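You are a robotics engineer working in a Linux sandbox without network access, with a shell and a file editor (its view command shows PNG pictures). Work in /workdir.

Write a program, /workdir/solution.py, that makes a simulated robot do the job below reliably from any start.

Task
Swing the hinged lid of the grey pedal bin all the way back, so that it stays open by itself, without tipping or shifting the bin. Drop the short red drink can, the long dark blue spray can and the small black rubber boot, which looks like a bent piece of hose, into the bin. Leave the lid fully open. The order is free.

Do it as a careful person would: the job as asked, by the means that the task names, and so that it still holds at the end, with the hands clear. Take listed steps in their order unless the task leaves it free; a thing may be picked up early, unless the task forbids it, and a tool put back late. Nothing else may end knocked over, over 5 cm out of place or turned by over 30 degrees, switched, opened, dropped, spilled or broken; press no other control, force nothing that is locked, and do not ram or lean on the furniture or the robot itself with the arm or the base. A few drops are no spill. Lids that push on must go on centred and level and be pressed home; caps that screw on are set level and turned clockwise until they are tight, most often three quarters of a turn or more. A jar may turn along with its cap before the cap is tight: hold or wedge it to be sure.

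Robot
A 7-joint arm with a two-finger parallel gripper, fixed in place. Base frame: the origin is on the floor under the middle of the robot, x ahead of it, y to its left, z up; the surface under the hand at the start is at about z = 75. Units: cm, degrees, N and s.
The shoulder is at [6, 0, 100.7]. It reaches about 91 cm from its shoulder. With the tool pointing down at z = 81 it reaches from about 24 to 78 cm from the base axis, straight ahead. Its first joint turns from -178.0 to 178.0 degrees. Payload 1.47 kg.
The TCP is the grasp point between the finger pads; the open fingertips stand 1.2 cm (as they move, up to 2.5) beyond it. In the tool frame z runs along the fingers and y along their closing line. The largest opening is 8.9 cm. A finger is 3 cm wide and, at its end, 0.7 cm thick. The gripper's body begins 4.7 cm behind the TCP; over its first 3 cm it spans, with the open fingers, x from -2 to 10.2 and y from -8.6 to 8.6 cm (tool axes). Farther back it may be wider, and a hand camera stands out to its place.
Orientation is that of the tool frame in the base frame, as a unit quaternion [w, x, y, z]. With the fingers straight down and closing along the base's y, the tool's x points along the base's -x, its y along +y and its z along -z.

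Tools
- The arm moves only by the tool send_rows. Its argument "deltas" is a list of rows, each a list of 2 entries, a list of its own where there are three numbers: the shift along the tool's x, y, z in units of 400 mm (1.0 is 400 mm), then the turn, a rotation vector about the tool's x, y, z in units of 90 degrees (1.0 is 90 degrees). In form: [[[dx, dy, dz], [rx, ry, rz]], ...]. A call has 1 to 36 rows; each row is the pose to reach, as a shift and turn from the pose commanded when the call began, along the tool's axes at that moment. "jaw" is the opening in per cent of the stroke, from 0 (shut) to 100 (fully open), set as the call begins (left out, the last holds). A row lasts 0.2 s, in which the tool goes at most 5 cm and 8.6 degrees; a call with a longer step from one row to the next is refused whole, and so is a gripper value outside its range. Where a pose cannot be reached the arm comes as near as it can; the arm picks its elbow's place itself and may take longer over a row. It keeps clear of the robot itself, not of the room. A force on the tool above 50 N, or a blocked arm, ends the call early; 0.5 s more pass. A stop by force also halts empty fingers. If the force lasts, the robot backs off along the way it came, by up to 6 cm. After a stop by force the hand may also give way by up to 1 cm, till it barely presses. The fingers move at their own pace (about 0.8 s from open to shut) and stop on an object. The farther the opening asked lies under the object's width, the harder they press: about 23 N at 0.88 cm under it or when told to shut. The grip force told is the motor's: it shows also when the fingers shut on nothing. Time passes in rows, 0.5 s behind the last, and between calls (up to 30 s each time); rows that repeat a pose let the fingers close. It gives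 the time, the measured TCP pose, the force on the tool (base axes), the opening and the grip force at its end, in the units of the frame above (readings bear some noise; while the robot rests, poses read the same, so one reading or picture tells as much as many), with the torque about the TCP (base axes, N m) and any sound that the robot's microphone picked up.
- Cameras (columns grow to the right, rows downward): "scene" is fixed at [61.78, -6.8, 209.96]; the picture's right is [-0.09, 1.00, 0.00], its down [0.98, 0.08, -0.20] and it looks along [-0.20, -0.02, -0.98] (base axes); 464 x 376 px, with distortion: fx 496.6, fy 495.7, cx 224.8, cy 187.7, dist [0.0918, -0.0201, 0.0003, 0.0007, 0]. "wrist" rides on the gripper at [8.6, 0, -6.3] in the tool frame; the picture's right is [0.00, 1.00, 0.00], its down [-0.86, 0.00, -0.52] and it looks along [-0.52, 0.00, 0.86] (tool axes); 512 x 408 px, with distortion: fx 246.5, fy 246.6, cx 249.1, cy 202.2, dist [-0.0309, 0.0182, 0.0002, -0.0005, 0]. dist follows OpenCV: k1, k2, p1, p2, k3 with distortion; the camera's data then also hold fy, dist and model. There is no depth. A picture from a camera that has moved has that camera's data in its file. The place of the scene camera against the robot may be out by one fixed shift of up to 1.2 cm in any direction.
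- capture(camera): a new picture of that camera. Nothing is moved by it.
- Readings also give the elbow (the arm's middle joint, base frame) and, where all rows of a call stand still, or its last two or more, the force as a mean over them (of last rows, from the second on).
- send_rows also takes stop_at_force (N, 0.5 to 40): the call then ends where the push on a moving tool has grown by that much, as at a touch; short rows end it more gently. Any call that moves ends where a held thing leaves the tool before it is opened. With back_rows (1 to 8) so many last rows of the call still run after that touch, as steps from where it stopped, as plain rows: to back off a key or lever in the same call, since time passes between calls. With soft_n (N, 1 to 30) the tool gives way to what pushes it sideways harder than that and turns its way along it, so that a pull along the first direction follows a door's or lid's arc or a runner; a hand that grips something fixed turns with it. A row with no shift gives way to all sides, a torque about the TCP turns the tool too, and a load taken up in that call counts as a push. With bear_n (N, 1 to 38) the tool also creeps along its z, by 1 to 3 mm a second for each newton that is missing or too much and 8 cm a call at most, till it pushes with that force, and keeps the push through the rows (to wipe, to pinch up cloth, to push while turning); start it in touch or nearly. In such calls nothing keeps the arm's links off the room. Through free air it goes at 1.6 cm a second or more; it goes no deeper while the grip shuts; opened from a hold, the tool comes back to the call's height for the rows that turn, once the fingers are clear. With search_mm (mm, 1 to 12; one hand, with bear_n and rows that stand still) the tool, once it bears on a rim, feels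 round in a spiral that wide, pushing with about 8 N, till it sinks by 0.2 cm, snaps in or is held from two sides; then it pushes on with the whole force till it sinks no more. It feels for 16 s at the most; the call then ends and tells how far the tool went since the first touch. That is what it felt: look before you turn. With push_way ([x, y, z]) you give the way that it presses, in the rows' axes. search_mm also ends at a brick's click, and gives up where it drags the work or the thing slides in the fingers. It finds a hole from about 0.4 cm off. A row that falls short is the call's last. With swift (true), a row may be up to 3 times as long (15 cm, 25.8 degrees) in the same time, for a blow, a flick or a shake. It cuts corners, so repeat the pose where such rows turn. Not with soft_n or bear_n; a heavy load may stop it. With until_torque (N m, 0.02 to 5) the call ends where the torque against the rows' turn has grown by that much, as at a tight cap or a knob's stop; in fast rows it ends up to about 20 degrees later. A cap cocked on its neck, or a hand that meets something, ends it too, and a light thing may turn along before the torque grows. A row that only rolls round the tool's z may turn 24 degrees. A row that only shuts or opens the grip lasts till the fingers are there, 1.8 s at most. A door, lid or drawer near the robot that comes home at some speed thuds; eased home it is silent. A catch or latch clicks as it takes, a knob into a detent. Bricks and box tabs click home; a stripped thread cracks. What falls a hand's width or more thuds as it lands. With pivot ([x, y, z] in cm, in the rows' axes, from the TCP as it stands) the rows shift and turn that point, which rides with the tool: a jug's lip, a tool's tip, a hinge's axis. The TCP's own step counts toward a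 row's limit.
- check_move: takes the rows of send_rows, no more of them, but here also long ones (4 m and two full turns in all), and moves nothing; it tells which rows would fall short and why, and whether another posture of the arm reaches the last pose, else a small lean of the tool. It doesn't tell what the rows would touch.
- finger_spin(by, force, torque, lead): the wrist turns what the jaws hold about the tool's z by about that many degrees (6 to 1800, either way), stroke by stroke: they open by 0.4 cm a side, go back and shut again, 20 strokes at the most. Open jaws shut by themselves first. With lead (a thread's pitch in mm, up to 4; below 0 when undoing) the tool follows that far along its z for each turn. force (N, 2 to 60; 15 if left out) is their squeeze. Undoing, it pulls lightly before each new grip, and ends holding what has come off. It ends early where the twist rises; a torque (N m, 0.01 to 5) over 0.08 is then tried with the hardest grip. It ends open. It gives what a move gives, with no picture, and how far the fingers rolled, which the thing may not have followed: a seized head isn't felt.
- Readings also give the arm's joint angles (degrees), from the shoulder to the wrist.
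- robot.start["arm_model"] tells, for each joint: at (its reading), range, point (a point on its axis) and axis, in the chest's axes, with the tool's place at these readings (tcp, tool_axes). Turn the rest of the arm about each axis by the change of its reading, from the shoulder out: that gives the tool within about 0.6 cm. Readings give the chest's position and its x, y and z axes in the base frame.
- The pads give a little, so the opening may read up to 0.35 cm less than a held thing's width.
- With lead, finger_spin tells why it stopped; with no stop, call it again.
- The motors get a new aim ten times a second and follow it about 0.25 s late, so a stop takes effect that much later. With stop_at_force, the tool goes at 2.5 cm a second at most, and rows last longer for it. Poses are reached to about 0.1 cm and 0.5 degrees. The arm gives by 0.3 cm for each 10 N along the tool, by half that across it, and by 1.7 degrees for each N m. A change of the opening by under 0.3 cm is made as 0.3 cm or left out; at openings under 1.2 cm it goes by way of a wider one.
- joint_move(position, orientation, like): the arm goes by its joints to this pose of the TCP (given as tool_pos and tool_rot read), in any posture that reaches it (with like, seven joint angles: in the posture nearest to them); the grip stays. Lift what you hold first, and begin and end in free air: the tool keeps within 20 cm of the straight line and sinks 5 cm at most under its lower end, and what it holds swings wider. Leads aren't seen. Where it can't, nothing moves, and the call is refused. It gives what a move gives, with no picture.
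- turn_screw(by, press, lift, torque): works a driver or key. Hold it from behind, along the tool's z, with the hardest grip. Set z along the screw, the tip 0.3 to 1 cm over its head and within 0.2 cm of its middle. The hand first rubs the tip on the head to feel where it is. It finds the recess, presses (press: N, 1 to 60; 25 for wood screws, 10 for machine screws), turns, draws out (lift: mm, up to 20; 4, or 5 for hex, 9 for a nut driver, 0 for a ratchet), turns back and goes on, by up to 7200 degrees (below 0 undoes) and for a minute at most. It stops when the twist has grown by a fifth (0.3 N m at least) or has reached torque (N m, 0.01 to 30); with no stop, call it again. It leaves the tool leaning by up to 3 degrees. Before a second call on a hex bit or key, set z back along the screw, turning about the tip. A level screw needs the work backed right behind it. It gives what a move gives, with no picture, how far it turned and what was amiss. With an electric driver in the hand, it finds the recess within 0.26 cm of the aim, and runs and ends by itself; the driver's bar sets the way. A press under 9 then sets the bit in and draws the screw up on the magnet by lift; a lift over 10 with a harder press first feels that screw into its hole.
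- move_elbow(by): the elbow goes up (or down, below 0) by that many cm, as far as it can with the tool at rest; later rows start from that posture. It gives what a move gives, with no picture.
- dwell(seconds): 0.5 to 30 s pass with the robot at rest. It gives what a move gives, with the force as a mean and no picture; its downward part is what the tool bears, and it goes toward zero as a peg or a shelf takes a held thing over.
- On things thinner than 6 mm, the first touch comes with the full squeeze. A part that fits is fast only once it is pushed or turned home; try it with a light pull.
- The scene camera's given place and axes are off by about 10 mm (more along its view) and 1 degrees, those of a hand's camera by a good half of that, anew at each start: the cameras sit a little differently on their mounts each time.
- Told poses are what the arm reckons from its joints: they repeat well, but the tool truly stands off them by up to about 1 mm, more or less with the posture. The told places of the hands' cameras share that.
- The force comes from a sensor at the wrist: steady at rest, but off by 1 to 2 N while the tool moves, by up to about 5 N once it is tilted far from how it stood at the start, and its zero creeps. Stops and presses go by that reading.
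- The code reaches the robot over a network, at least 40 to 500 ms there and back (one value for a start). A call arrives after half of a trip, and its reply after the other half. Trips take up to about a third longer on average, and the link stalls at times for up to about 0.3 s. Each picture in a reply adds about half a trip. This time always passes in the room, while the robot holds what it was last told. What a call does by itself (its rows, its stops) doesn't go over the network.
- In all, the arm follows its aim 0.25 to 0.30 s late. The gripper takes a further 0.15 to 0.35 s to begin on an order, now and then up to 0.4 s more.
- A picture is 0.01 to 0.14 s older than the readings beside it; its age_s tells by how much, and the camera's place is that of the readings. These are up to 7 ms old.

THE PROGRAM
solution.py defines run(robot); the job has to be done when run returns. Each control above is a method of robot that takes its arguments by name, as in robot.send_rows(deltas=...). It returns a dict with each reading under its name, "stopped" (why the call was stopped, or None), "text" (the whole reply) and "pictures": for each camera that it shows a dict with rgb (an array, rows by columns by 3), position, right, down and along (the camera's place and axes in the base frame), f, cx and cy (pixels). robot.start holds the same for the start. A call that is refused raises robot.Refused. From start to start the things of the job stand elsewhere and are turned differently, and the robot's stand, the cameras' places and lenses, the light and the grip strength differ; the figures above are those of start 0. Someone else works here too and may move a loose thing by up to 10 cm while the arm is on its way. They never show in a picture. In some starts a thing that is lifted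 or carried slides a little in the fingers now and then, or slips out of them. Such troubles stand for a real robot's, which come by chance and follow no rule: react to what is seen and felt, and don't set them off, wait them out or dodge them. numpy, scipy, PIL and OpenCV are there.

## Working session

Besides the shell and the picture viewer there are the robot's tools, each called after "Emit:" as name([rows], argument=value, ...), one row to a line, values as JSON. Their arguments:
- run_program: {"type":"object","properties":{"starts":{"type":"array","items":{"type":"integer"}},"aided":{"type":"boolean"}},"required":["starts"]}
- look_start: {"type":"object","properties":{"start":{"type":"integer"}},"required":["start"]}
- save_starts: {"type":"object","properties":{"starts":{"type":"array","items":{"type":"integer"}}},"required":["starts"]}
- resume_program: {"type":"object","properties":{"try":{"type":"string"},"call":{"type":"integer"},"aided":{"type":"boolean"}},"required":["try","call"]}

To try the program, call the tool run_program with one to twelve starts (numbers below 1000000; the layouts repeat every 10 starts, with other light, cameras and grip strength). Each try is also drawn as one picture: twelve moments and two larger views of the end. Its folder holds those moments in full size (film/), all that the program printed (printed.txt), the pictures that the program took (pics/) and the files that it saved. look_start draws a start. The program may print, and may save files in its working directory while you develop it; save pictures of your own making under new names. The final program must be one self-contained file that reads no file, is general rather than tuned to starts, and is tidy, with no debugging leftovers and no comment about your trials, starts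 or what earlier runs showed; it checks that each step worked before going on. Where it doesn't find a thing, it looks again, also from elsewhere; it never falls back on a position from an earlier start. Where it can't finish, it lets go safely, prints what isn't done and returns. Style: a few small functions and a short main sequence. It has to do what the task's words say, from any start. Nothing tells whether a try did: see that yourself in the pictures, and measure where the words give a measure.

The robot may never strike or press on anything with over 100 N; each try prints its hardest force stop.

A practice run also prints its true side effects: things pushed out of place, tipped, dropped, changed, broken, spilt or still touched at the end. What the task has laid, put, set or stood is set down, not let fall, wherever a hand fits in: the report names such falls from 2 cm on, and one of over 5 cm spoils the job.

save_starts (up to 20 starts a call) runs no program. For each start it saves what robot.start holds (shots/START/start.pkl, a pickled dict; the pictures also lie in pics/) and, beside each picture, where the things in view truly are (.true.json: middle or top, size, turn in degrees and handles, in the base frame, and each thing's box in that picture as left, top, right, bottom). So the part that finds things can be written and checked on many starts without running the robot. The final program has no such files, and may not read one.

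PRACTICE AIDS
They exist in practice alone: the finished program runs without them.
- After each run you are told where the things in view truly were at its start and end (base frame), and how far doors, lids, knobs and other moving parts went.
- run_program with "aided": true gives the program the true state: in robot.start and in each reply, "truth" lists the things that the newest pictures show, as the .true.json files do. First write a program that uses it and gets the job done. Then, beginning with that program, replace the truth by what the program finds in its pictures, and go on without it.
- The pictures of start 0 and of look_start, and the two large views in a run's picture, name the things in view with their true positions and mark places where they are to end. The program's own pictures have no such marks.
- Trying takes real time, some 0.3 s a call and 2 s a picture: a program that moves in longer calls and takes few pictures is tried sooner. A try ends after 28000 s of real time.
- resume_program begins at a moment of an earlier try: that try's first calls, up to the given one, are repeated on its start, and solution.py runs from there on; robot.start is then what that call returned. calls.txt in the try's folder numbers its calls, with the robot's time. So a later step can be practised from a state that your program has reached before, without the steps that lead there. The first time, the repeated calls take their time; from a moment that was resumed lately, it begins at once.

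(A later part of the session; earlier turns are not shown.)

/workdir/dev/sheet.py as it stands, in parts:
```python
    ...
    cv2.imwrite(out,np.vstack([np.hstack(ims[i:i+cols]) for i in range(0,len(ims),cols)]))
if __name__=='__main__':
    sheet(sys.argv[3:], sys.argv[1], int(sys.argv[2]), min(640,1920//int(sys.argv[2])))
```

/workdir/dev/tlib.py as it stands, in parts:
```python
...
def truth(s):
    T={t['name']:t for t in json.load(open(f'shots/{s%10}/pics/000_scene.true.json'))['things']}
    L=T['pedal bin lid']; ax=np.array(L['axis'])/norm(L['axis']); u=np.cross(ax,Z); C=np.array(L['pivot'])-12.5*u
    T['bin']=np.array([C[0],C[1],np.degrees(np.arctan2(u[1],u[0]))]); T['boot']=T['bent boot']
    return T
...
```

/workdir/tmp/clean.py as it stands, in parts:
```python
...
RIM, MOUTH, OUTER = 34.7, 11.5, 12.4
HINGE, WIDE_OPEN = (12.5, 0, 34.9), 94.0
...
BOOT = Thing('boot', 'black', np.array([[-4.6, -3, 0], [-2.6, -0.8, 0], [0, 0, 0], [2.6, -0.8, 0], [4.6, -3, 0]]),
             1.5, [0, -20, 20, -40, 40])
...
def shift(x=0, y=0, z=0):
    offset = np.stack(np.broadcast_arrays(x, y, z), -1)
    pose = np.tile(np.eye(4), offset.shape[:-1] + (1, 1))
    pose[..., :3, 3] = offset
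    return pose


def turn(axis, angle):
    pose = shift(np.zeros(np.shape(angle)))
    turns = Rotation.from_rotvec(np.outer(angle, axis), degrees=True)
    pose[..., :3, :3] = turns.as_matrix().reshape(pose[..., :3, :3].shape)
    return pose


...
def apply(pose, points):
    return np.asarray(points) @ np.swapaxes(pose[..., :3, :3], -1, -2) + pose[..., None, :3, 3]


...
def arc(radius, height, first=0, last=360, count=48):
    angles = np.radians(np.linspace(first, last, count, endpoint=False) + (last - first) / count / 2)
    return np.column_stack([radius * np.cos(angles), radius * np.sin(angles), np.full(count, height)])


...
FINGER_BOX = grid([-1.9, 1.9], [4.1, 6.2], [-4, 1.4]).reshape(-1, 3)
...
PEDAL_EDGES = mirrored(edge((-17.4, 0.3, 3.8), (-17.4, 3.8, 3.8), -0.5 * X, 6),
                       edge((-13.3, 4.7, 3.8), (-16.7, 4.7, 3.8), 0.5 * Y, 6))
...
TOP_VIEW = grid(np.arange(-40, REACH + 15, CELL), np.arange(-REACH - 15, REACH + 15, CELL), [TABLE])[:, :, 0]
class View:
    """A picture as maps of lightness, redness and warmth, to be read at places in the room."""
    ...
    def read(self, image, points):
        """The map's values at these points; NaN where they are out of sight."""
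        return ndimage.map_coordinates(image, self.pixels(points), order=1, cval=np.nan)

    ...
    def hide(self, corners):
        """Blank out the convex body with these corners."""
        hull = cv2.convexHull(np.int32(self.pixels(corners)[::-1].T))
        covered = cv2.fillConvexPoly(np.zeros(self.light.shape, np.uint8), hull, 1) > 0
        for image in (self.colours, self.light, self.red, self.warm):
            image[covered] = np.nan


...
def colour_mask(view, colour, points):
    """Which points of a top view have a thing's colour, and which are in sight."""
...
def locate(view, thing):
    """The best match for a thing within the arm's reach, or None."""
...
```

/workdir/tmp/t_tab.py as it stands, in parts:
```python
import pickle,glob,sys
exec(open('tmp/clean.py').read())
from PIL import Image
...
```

View /workdir/tmp/v.png

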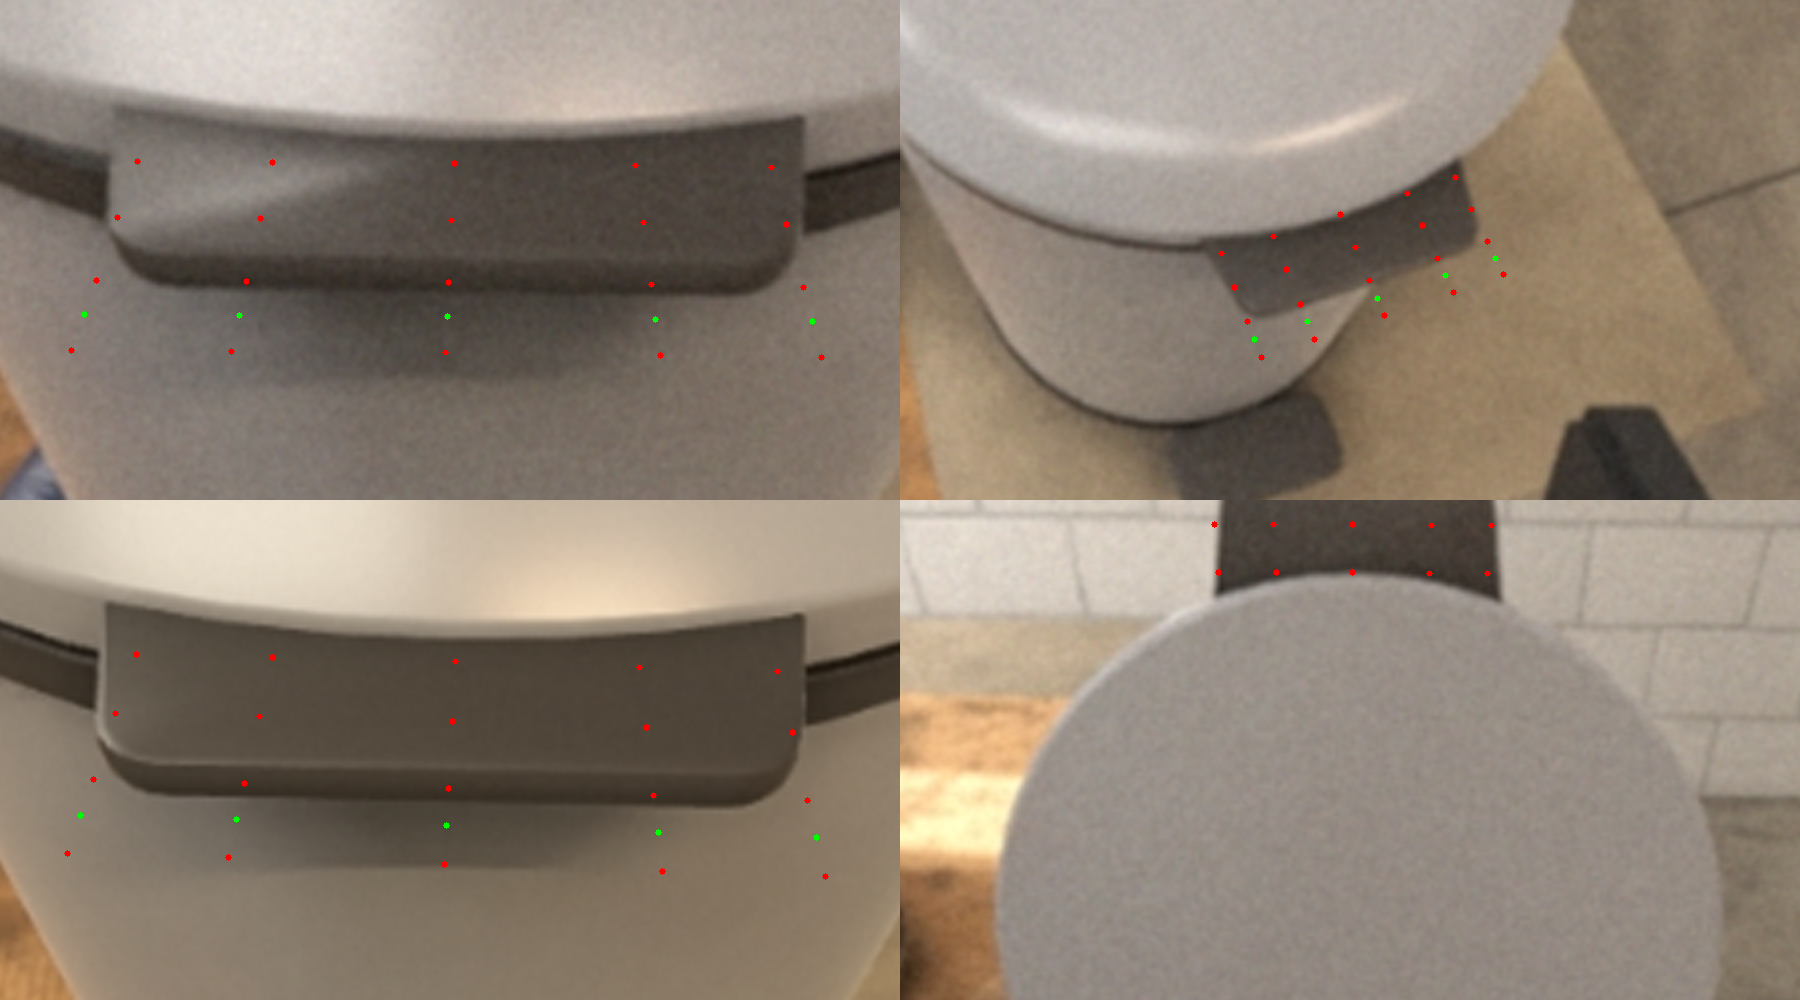

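```bash
cd /workdir && sed -n 108,130p runs/011_start10/printed.txt | cut -c1-260; cat > tmp/t_low.py <<'E'
import pickle,glob,sys
exec(open('tmp/clean.py').read())
from PIL import Image
def load(f, lid=WIDE_OPEN):
    S=pickle.load(open(f,'rb'))
    v=View(S['pic'],S['tool'],S['offset'],S['grey'])
    for side in (-1,1): v.hide(apply(S['tool'],FINGER_BOX*[1,side,1]))
    B=S['bin']
    v.hide(apply(B, np.vstack([arc(OUTER + 0.7, 0), arc(OUTER + 0.7, RIM + 1)])))
    v.hide(apply(B, PEDAL_EDGES[1]))
    v.hide(apply(B @ shift(*HINGE) @ turn(Y, lid) @ shift(-HINGE[0]), arc(OUTER + 2, 0)))
    return S,v
if __name__=='__main__':
    rows=[]
    for f in sys.argv[1:]:
        S,v=load(f)
        t=[t for t in S['truth'] if t['name']=='bent boot'][0]
        pts=TOP_VIEW+BOOT.radius*Z
        m,seen=colour_mask(v,'black',pts)
        i,j=np.unravel_index(norm(pts[...,:2]-t['centre'][:2],axis=-1).argmin(),m.shape)
        sl=np.s_[i-40:i+40,j-40:j+40]
        light,warm=v.read(v.light,pts)[sl],v.read(v.warm,pts)[sl]
        def g(a,lo,hi): return cv2.resize(np.uint8(np.clip((np.nan_to_num(a,nan=lo)-lo)/(hi-lo),0,1)*255),(408,408),interpolation=cv2.INTER_NEAREST)[...,None].repeat(3,2)
        rows.append(np.hstack([S['pic']['rgb'],g(light,-2,0.5),g(warm,-0.2,0.8),g(m[sl]*1.,0,1)]))
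        print(f,S['tool'][:3,3].round(1),locate(v,BOOT))
    Image.fromarray(np.vstack(rows)).save('tmp/v.png')
E
ls runs/011_start10/*.pkl | sed -n 14,30p
```

```text
   joint t=129.6 p=[ 49.8  10.9 109.9] q=[ 14 -22   0 124   0  57  43] dq=0.2 F=[0.0, 0.6, 0.3] T=[-0.09, 0.01, -0.04] gap=8.88 stop=None 
   joint t=131.3 p=[51.7 11.4 90.8] q=[ 10   4   4 122   0  54  86] dq=4.0 F=[0.3, 0.1, 0.0] T=[-0.03, 0.02, 0.01] gap=8.88 stop=None 
   cap 14 wrist look_at_table [('pedal', [74.8, -25.0, 122.4], 94.0, None), ('drink', [57.2, -23.9, 80.7], -3.0, 90), ('bent ', [53.3, 11.2, 76.4], 128.0, 11), ('spray', [65.7, 19.2, 77.8], 73.0, 0), ('pedal', [60.0, -25.0, 92.2], -90.0, 0), ('pedal', [45.0, -
 locate 0.1s ('spray can', (array([65.64, 19.36, 77.8 , 73.33]), 0.87, ''))
 locate 0.0s ('drink can', None)
 locate 0.2s ('boot', (array([ 51.8 ,  10.24,  76.5 , 118.33]), 0.84, ''))
 plan 0.1s (array([51.8 , 10.24, 77.85]), 'z', array([ 0., -0., -1.]), 'x', array([ 0.47, -0.88,  0.  ]), array([  9.,   4.,   4., 123.,  -0.,  54.,  75.]))
 route 0.0s (2, 'gap', np.float64(10.9))
   joint t=132.8 p=[51.8 10.2 90.8] q=[  8   4   4 122   0  54  74] dq=0.2 F=[0.1, 0.3, -0.2] T=[-0.04, -0.01, 0.0] gap=8.88 stop=None 
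   cap 15 wrist look_at_table [('pedal', [74.8, -25.0, 122.4], 94.0, None), ('drink', [57.2, -23.9, 80.7], -3.0, 90), ('bent ', [53.3, 11.2, 76.4], 128.0, 11), ('spray', [65.7, 19.2, 77.8], 73.0, 0), ('pedal', [60.0, -25.0, 92.2], -90.0, 0), ('pedal', [45.0, -
 locate 0.1s ('spray can', (array([65.89, 19.33, 77.8 , 71.67]), 0.87, ''))
 locate 0.0s ('drink can', None)
 locate 0.2s ('boot', (array([ 51.8 ,  10.27,  76.5 , 118.33]), 0.84, ''))
 plan 0.1s (array([51.8 , 10.27, 77.85]), 'z', array([ 0., -0., -1.]), 'x', array([ 0.47, -0.88,  0.  ]), array([  9.,   4.,   4., 123.,  -0.,  54.,  75.]))
   send_ t=137.0 p=[51.8 10.3 83.9] q=[  9  10   4 127  -2  42  76] F=[0.1, 0.0, 0.0] T=[0.0, 0.0, 0.01] gap=8.88 stop=None 
   cap 16 wrist look_at_table [('pedal', [74.8, -25.0, 122.4], 94.0, None), ('drink', [57.2, -23.9, 80.7], -3.0, 90), ('bent ', [53.3, 11.2, 76.4], 128.0, 11), ('spray', [65.7, 19.2, 77.8], 73.0, 0), ('pedal', [60.0, -25.0, 92.2], -90.0, 0), ('pedal', [45.0, -
 locate 0.0s ('spray can', None)
 locate 0.0s ('drink can', None)
 locate 0.1s ('boot', None)
Trouble with the boot: no longer where it was seen.
   send_ t=138.7 p=[51.8 10.3 90.8] q=[  9   4   4 123   0  54  74] F=[0.1, 0.0, -0.2] T=[0.0, 0.0, 0.0] gap=8.88 stop=None 
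   send_ t=140.7 p=[51.8 10.3 90.8] q=[  9   4   4 122   0  54  74] F=[-0.1, 0.0, -0.2] T=[-0.01, -0.03, 0.01] gap=8.88 stop=None 
 plan 0.0s (array([ 40.26,  11.06, 126.  ]), 'z', array([ 0.64,  0.21, -0.74]), 'x', array([0.71, 0.23, 0.67]), array([ 18., -47.,  -0., 125.,  -0.,  60.,   0.]))
runs/011_start10/snap_14_wrist_look_at_table.pkl
runs/011_start10/snap_15_wrist_look_at_table.pkl
runs/011_start10/snap_16_wrist_look_at_table.pkl
runs/011_start10/snap_17_wrist_look_at_table.pkl
runs/011_start10/snap_18_wrist_look_at_table.pkl
runs/011_start10/snap_19_wrist_look_at_table.pkl
runs/011_start10/snap_20_wrist_check_lid.pkl
runs/011_start10/snap_21_wrist_look_at_table.pkl
runs/011_start10/snap_22_wrist_look_at_table.pkl
runs/011_start10/snap_23_wrist_look_at_table.pkl
runs/011_start10/snap_24_wrist_look_at_table.pkl
runs/011_start10/snap_25_wrist_look_at_table.pkl
runs/011_start10/snap_26_wrist_look_at_table.pkl
runs/011_start10/snap_27_wrist_look_at_table.pkl
runs/011_start10/snap_28_wrist_look_at_table.pkl
runs/011_start10/snap_29_wrist_look_at_table.pkl
runs/011_start10/snap_30_wrist_look_at_table.pkl
```

```bash
cd /workdir && python3 tmp/t_low.py runs/011_start10/snap_1[56]_* runs/011_start10/snap_56* runs/011_start10/snap_30*
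```

```text
runs/011_start10/snap_15_wrist_look_at_table.pkl [51.8 10.2 90.8] Find(thing=Thing(name='boot', colour='black', spine=array([[-4.6, -3. ,  0. ],
       [-2.6, -0.8,  0. ],
       [ 0. ,  0. ,  0. ],
       [ 2.6, -0.8,  0. ],
       [ 4.6, -3. ,  0. ]]), radius=1.5, skews=[0, -20, 20, -40, 40]), pose=array([[-0.47460037, -0.88020139,  0.        , 51.8       ],
       [ 0.88020139, -0.47460037,  0.        , 10.26570048],
       [ 0.        ,  0.        ,  1.        , 76.5       ],
       [ 0.        ,  0.        ,  0.        ,  1.        ]]), match=np.float64(0.8396624472573839))
runs/011_start10/snap_16_wrist_look_at_table.pkl [51.8 10.3 83.9] None
runs/011_start10/snap_56_wrist_look_at_table.pkl [51.8 10.3 83.8] None
runs/011_start10/snap_30_wrist_look_at_table.pkl [ 41.1   7.9 126. ] Find(thing=Thing(name='boot', colour='black', spine=array([[-4.6, -3. ,  0. ],
       [-2.6, -0.8,  0. ],
       [ 0. ,  0. ,  0. ],
       [ 2.6, -0.8,  0. ],
       [ 4.6, -3. ,  0. ]]), radius=1.5, skews=[0, -20, 20, -40, 40]), pose=array([[-0.31454476, -0.94924264,  0.        , 51.64772727],
       [ 0.94924264, -0.31454476,  0.        , 11.26616162],
       [ 0.        ,  0.        ,  1.        , 76.5       ],
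       [ 0.        ,  0.        ,  0.        ,  1.        ]]), match=np.float64(0.7889908256880734))
```

View /workdir/tmp/v.png

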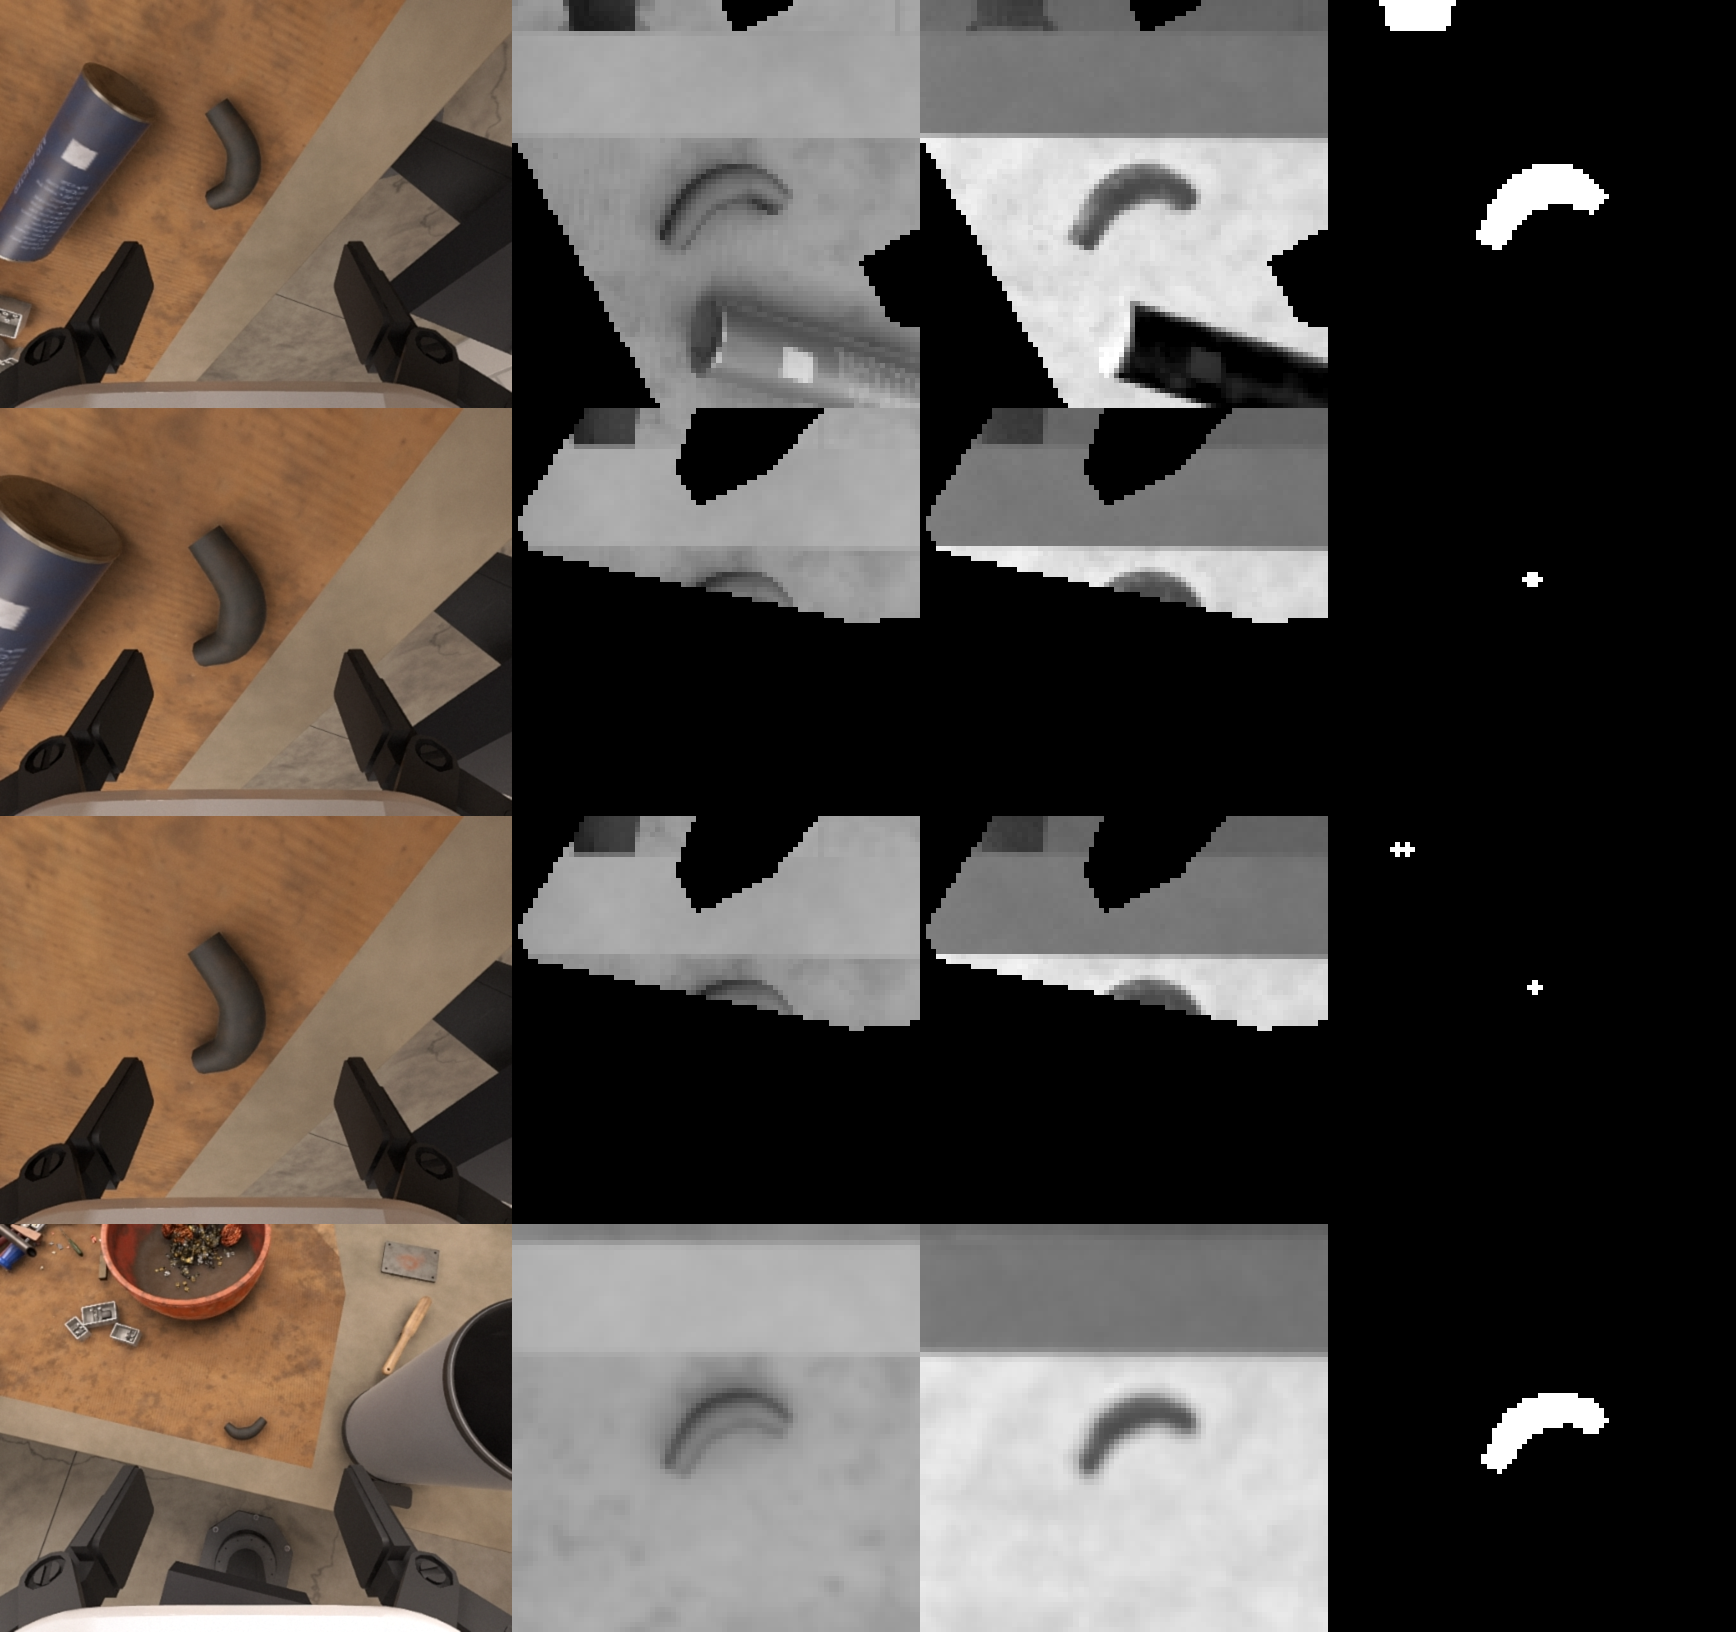

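```bash
cd /workdir && sed -n 48,66p runs/011_start4/printed.txt | cut -c1-250; echo; grep -h -B1 -A1 "dq=\([89]\|[1-9][0-9]\)\.[0-9]" runs/011_start*/printed.txt | cut -c1-170 | head -80
```

```text
 plan 0.1s (array([ 57.87, -56.68,  78.26]), 'z', array([ 0.29, -0.29, -0.91]), 'x', array([ 0.65, -0.65,  0.41]), array([-11.,  50., -54.,  83.,  55.,  47., -32.]))
 route 0.0s (2, 'gap', np.float64(3.1))
   joint t=92.4 p=[ 50.2 -24.6 115.9] q=[ -7 -15 -24 110   8  57  -2] dq=0.2 F=[-0.2, 0.2, 1.2] T=[-0.03, 0.06, -0.02] gap=8.89 stop=None 
   joint t=94.9 p=[ 55.  -39.2 102.8] q=[-10  17 -37  97  31  52 -17] dq=1.7 F=[-0.4, 0.5, 0.8] T=[-0.06, 0.0, -0.03] gap=8.89 stop=None 
   joint t=96.4 p=[ 54.2 -52.9  90.2] q=[-12  49 -51  82  52  47 -31] dq=2.6 F=[-0.1, 0.4, 0.6] T=[-0.03, 0.01, -0.02] gap=8.89 stop=None 
   cap 6 wrist look_at_table [('pedal', [38.7, -67.0, 122.4], 94.0, None), ('drink', [44.8, -25.6, 78.2], -111.0, 0), ('bent ', [63.1, -20.9, 76.4], 111.0, 11), ('spray', [58.1, -57.2, 77.8], 136.0, 0), ('pedal', [28.3, -56.6, 92.2], -135.0, 0), ('wi
 locate 0.1s ('spray can', (array([ 58.11, -57.11,  77.8 , -43.33]), 0.9, ''))
 locate 0.0s ('drink can', None)
 locate 0.0s ('boot', None)
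 plan 0.1s (array([ 57.96, -56.97,  78.26]), 'z', array([ 0.3 , -0.28, -0.91]), 'x', array([ 0.66, -0.63,  0.41]), array([-11.,  51., -55.,  81.,  57.,  49., -35.]))
   send_ t=100.7 p=[ 56.2 -55.3  83.7] q=[-19  58 -45  74  56  43 -33] F=[-0.3, 0.3, 0.5] T=[-0.02, -0.02, 0.0] gap=8.89 stop=None 
   cap 7 wrist look_at_table [('pedal', [38.7, -67.0, 122.4], 94.0, None), ('drink', [44.8, -25.6, 78.2], -111.0, 0), ('bent ', [63.1, -20.9, 76.4], 111.0, 11), ('spray', [52.9, -55.7, 77.8], 113.0, 99), ('wire ', [47.4, -75.7, 77.0], -65.0, 0), ('pe
 locate 0.1s ('spray can', (array([ 52.58, -55.75,  77.8 , -66.67]), 0.9, ''))
 locate 0.0s ('drink can', None)
 locate 0.0s ('boot', None)
Trouble with the spray can: it has moved.
   send_ t=103.5 p=[ 54.1 -53.4  90.1] q=[-13  49 -50  82  53  47 -33] F=[-0.2, 0.3, 0.6] T=[-0.02, -0.01, 0.0] gap=8.89 stop=None 
   send_ t=105.6 p=[ 54.1 -53.4  90.1] q=[-13  49 -50  82  53  46 -33] F=[-0.2, 0.1, 0.8] T=[0.02, 0.01, 0.0] gap=8.89 stop=None 
 plan 0.0s (array([ 35.9 , -20.05, 126.  ]), 'z', array([ 0.56, -0.37, -0.74]), 'x', array([ 0.62, -0.41,  0.67]), array([-14., -48., -10., 125., -16.,  62.,  13.]))

   joint t=168.2 p=[ 53.  -14.9 129.3] q=[ 14 -27 -23 109 -17  50  14] dq=1.8 F=[-0.5, 0.2, 0.0] T=[-0.01, -0.06, -0.02] gap=8.88 stop=None 
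   joint t=170.0 p=[ 45.7 -14.8 134. ] q=[  2 -46 -19 126  10  32 -26] dq=30.1 F=[-0.7, 0.0, -0.2] T=[0.03, -0.06, -0.01] gap=8.88 stop=None 
   cap 13 wrist check_lid [('pedal', [74.8, -15.0, 122.4], 94.0, None), ('drink', [59.0, -22.4, 80.6], 165.0, 104), ('bent ', [44.6, 29.9, 76.4], -68.0, 11), ('spray', [5
--
 route 0.0s (2, 'gap', np.float64(5.4))
   joint t=124.0 p=[ 46.1 -25.2 134. ] q=[  6 -37 -33 115  20  38 -44] dq=24.7 F=[-0.6, 0.7, 1.0] T=[-0.02, 0.11, -0.13] gap=8.88 stop=None 
   cap 11 wrist check_lid [('pedal', [74.8, -25.0, 122.4], 94.0, None), ('drink', [57.2, -23.9, 80.7], -3.0, 90), ('bent ', [53.3, 11.2, 76.4], 128.0, 11), ('spray', [65.
--
 route 1.3s (4, 'gap', np.float64(3.1))
   joint t=60.1 p=[ 38.7 -10.  122.9] q=[ -6 -45 -31 129  41  74 -61] dq=35.2 F=[1.1, -0.5, -1.0] T=[0.12, -0.03, 0.13] gap=8.88 stop=None 
   joint t=61.5 p=[ 38.2 -16.2 111.3] q=[ 11 -64 -61 150  37  50 -62] dq=0.4 F=[2.2, 0.0, -1.4] T=[0.12, -0.15, 0.18] gap=8.88 stop=None 
--
 route 0.9s (4, 'gap', np.float64(3.4))
   joint t=82.8 p=[ 42.6 -22.6 119.4] q=[  9 -51 -50 140  56  41 -82] dq=23.1 F=[3.6, 0.4, -2.0] T=[0.09, -0.24, 0.1] gap=8.85 stop=None 
   joint t=84.0 p=[ 43.  -16.7 123.1] q=[ -8 -41 -34 134  61  59 -65] dq=37.7 F=[2.9, 0.2, -1.7] T=[0.11, -0.15, 0.18] gap=8.85 stop=None 
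   joint t=85.5 p=[ 42.5 -11.5 125.2] q=[ 11 -51 -36 132  35  53 -30] dq=22.4 F=[2.6, -0.4, -1.6] T=[0.14, -0.07, 0.24] gap=8.85 stop=None 
   joint t=87.3 p=[ 40.1 -11.4 126. ] q=[ -3 -56  -8 137 -18  46  14] dq=0.7 F=[3.6, 0.8, -2.7] T=[-0.18, -0.01, -0.23] gap=8.85 stop=None 
--
 route 0.0s (2, 'gap', np.float64(4.9))
   joint t=196.9 p=[ 41.1 -25.  134. ] q=[ -9 -41 -27 118  29  46 -51] dq=34.3 F=[-0.9, 0.9, 0.8] T=[-0.07, 0.06, -0.13] gap=8.88 stop=None 
   cap 20 wrist check_lid [('pedal', [69.8, -25.0, 122.4], 94.0, None), ('drink', [50.0, -23.0, 80.7], 91.0, 90), ('waste', [55.0, -25.0, 77.4], -90.0, None), ('bent ', [
--
 route 0.0s (2, 'gap', np.float64(4.8))
   joint t=240.7 p=[ 41.  -24.9 134. ] q=[ -9 -41 -27 118  29  46 -51] dq=34.1 F=[-1.2, 0.8, 0.5] T=[-0.05, -0.01, -0.13] gap=8.85 stop=None 
   cap 25 wrist check_lid [('pedal', [69.8, -25.0, 122.4], 94.0, None), ('drink', [49.9, -22.9, 80.7], 123.0, 90), ('waste', [55.0, -25.0, 77.4], -90.0, None), ('bent ', 
--
 route 0.0s (2, 'gap', np.float64(4.8))
   joint t=283.9 p=[ 40.9 -24.9 134. ] q=[ -9 -41 -27 118  29  46 -50] dq=32.2 F=[-1.0, 0.3, 1.1] T=[-0.03, 0.08, -0.03] gap=8.88 stop=None 
   cap 30 wrist check_lid [('pedal', [69.8, -25.0, 122.4], 94.0, None), ('drink', [49.9, -22.9, 80.7], 123.0, 90), ('waste', [55.0, -25.0, 77.4], -90.0, None), ('bent ', 
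--
   joint t=133.0 p=[ 38.4 -41.4 121.2] q=[-32  -8 -19  94  -1  68  30] dq=0.8 F=[-0.1, 0.0, 0.4] T=[0.03, 0.01, 0.01] gap=6.34 stop=None 
   joint t=135.1 p=[ 28.1 -56.  120.6] q=[-40   6 -28  83  -6  64  19] dq=8.1 F=[0.1, 0.1, -0.2] T=[0.0, 0.0, -0.01] gap=6.34 stop=None 
 plan 0.2s (array([ 28.09, -56.11, 107.64]), 'z', array([ 0.05, -0.5 , -0.87]), 'x', array([ 0.09, -0.86,  0.5 ]), array([-40.,   6., -28.,  83.,  -7.,  64.,  19.]))
--
 route 0.0s (2, 'gap', np.float64(2.9))
   joint t=191.0 p=[ 18.1 -46.7 134.1] q=[-39 -35 -32 114  21  37 -43] dq=26.2 F=[-0.8, 0.9, 1.8] T=[0.13, 0.11, -0.02] gap=8.89 stop=None 
   cap 17 wrist check_lid [('pedal', [38.7, -67.0, 122.4], 94.0, None), ('drink', [28.6, -63.6, 80.5], -69.0, 39), ('waste', [28.3, -56.6, 77.4], -135.0, None), ('bent ',
--
 route 0.9s (4, 'gap', np.float64(3.0))
   joint t=57.8 p=[ 39.6 -15.4 118.6] q=[ -1 -59 -44 154  72  47 -79] dq=31.5 F=[-0.2, 2.4, 3.9] T=[-0.22, 0.6, -0.36] gap=8.88 stop=None 
   joint t=59.0 p=[ 40.4 -13.8 122.1] q=[-19 -44 -28 141  67  67 -66] dq=47.1 F=[-0.7, 1.8, 3.0] T=[-0.28, 0.42, -0.3] gap=8.88 stop=None 
   joint t=60.6 p=[ 41.2 -13.4 123.1] q=[  7 -52 -35 133  29  54 -32] dq=29.8 F=[-0.2, 1.1, 2.4] T=[-0.23, 0.29, -0.17] gap=8.88 stop=None 
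   joint t=62.3 p=[ 39.  -14.5 126. ] q=[ -8 -56  -8 137 -18  46  14] dq=0.8 F=[1.5, -0.4, 3.3] T=[0.19, 0.54, -0.01] gap=8.88 stop=None 
--
 route 0.9s (4, 'gap', np.float64(3.4))
   joint t=65.6 p=[ 40.3 -15.5 123.7] q=[  7 -48 -37 126  25  62 -35] dq=26.7 F=[-0.8, 1.1, 2.5] T=[-0.24, 0.23, -0.19] gap=8.88 stop=None 
   joint t=66.8 p=[ 39.4 -19.6 112.3] q=[ 10 -60 -57 147  35  45 -51] dq=0.6 F=[-0.2, 1.8, 3.3] T=[-0.29, 0.46, -0.27] gap=8.88 stop=None 
--
 route 1.2s (4, 'gap', np.float64(3.3))
   joint t=88.4 p=[ 40.3 -22.5 118.8] q=[  0 -52 -45 143  54  42 -80] dq=27.3 F=[-0.2, 1.6, 3.6] T=[-0.21, 0.55, -0.26] gap=8.88 stop=None 
   joint t=90.4 p=[ 42.1 -15.5 123.5] q=[ 26 -63 -42 133  -4  47 -41] dq=1.2 F=[-0.2, 0.8, 2.7] T=[-0.19, 0.33, -0.13] gap=8.88 stop=None 
--
 route 1.9s (4, 'gap', np.float64(6.0))
   joint t=364.0 p=[ 60.5   9.6 110.6] q=[  9  -2   0 104   4  57   5] dq=8.7 F=[0.0, -0.5, -0.1] T=[0.06, -0.01, 0.01] gap=5.52 stop=None 
   joint t=365.5 p=[ 60.6  -1.8 128.3] q=[ -4 -21   2 119  -2  19  -7] dq=0.3 F=[0.9, 0.1, 2.4] T=[0.03, 0.51, -0.02] gap=5.52 stop=None 
--
 route 0.0s (2, 'gap', np.float64(24.9))
   joint t=407.7 p=[ 47.  11. 134.] q=[ 27 -40 -18 120  36  46 -52] dq=28.2 F=[0.0, -1.1, -0.1] T=[0.03, 0.0, 0.13] gap=8.88 stop=None 
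   cap 39 wrist check_lid [('pedal', [67.0, 31.7, 122.4], 94.0, None), ('drink', [49.2, 17.8, 80.7], -147.0, 90), ('waste', [56.6, 21.2, 77.4], -45.0, None), ('bent ', [5
```

```bash
cd /workdir && grep -h -B4 "dq=\([2-9][0-9]\)\.[0-9]" runs/011_start{1,3,4,8,10}/printed.txt | cut -c1-200 | sed 's/F=.*//' | head -60; sed -n 1,12p runs/011_start3/calls.txt | cut -c1-300
```

```text
   send_ t=166.7 p=[ 59.5 -14.7 120.5] q=[ 10  -3 -19  92 -17  66  34] 
 plan 0.0s (array([ 45.69, -14.81, 134.  ]), 'z', array([ 0.93, -0.  , -0.37]), 'x', array([ 0.37, -0.  ,  0.93]), array([ 22., -52., -29., 126., -20.,  34.,  -4.]))
 route 0.0s (2, 'gap', np.float64(5.6))
   joint t=168.2 p=[ 53.  -14.9 129.3] q=[ 14 -27 -23 109 -17  50  14] dq=1.8 
   joint t=170.0 p=[ 45.7 -14.8 134. ] q=[  2 -46 -19 126  10  32 -26] dq=30.1 
--
   send_ t=193.1 p=[ 54.7 -24.5 111. ] q=[ -2 -17 -25 130  -1  21  -9] 
   send_ t=195.1 p=[ 54.8 -24.4 121. ] q=[ -2 -18 -23 114  -2  38  -7] 
 plan 0.0s (array([ 41.1 , -24.91, 134.  ]), 'z', array([ 0.93,  0.02, -0.37]), 'x', array([0.37, 0.01, 0.93]), array([ 17., -53., -38., 119.,  -5.,  41., -27.]))
 route 0.0s (2, 'gap', np.float64(4.9))
   joint t=196.9 p=[ 41.1 -25.  134. ] q=[ -9 -41 -27 118  29  46 -51] dq=34.3 
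--
   send_ t=237.1 p=[ 53.2 -26.2 111.7] q=[ -3 -18 -26 129   2  23 -14] 
   send_ t=239.0 p=[ 53.1 -26.2 121.6] q=[ -4 -19 -23 114   0  39 -11] 
 plan 0.0s (array([ 41.  , -24.95, 134.  ]), 'z', array([ 0.93,  0.02, -0.37]), 'x', array([0.37, 0.01, 0.93]), array([ 17., -54., -38., 119.,  -5.,  41., -27.]))
 route 0.0s (2, 'gap', np.float64(4.8))
   joint t=240.7 p=[ 41.  -24.9 134. ] q=[ -9 -41 -27 118  29  46 -51] dq=34.1 
--
   send_ t=280.2 p=[ 54.5 -24.5 115.3] q=[ 14 -21 -41 145  -5 -23 -10] 
   send_ t=282.1 p=[ 54.4 -24.4 128.4] q=[  1 -26 -25 129  -2   0  -9] 
 plan 0.0s (array([ 40.94, -24.95, 134.  ]), 'z', array([ 0.93,  0.02, -0.37]), 'x', array([0.37, 0.01, 0.93]), array([ 16., -53., -38., 119.,  -4.,  41., -28.]))
 route 0.0s (2, 'gap', np.float64(4.8))
   joint t=283.9 p=[ 40.9 -24.9 134. ] q=[ -9 -41 -27 118  29  46 -50] dq=32.2 
--
   send_ t=187.5 p=[ 25.8 -56.2 111.7] q=[-45  -6 -25 119   5  22 -11] 
   send_ t=189.4 p=[ 25.7 -56.1 121.7] q=[-45  -8 -25 104   3  38  -9] 
 plan 0.0s (array([ 18.13, -46.66, 134.  ]), 'z', array([ 0.66, -0.65, -0.37]), 'x', array([ 0.27, -0.26,  0.93]), array([-21., -45., -42., 115.,  -5.,  35., -25.]))
 route 0.0s (2, 'gap', np.float64(2.9))
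   joint t=191.0 p=[ 18.1 -46.7 134.1] q=[-39 -35 -32 114  21  37 -43] dq=26.2 
--
   send_ t=402.7 p=[ 56.2  20.9 115.3] q=[ 56 -18 -31 145   4 -25 -13] 
   send_ t=404.8 p=[ 56.1  21.  128.2] q=[ 36 -23 -10 129  10  -1 -14] 
 plan 0.0s (array([ 46.98,  10.95, 134.  ]), 'z', array([ 0.63,  0.68, -0.37]), 'x', array([0.25, 0.27, 0.93]), array([ 53., -48., -30., 122.,   8.,  39., -33.]))
 route 0.0s (2, 'gap', np.float64(24.9))
   joint t=407.7 p=[ 47.  11. 134.] q=[ 27 -40 -18 120  36  46 -52] dq=28.2 
--
   send_ t=120.7 p=[ 59.8 -24.8 111. ] q=[ -8  -6 -17 121   7  21 -12] 
   send_ t=122.5 p=[ 59.8 -24.9 121. ] q=[ -8  -8 -17 106   4  37  -9] 
 plan 0.0s (array([ 46.09, -25.17, 134.  ]), 'z', array([ 0.93,  0.02, -0.37]), 'x', array([0.37, 0.01, 0.93]), array([ 23., -46., -42., 116.,  -4.,  37., -27.]))
 route 0.0s (2, 'gap', np.float64(5.4))
   joint t=124.0 p=[ 46.1 -25.2 134. ] q=[  6 -37 -33 115  20  38 -44] dq=24.7 
1 0.1 s capture
2 2.1 s joint_move
3 3.7 s joint_move
4 5.5 s joint_move
5 7.1 s joint_move
6 7.2 s capture
7 10.5 s joint_move
8 11.8 s joint_move
9 12.0 s capture
10 16.9 s send_rows
11 19.8 s send_rows
12 25.2 s send_rows
```

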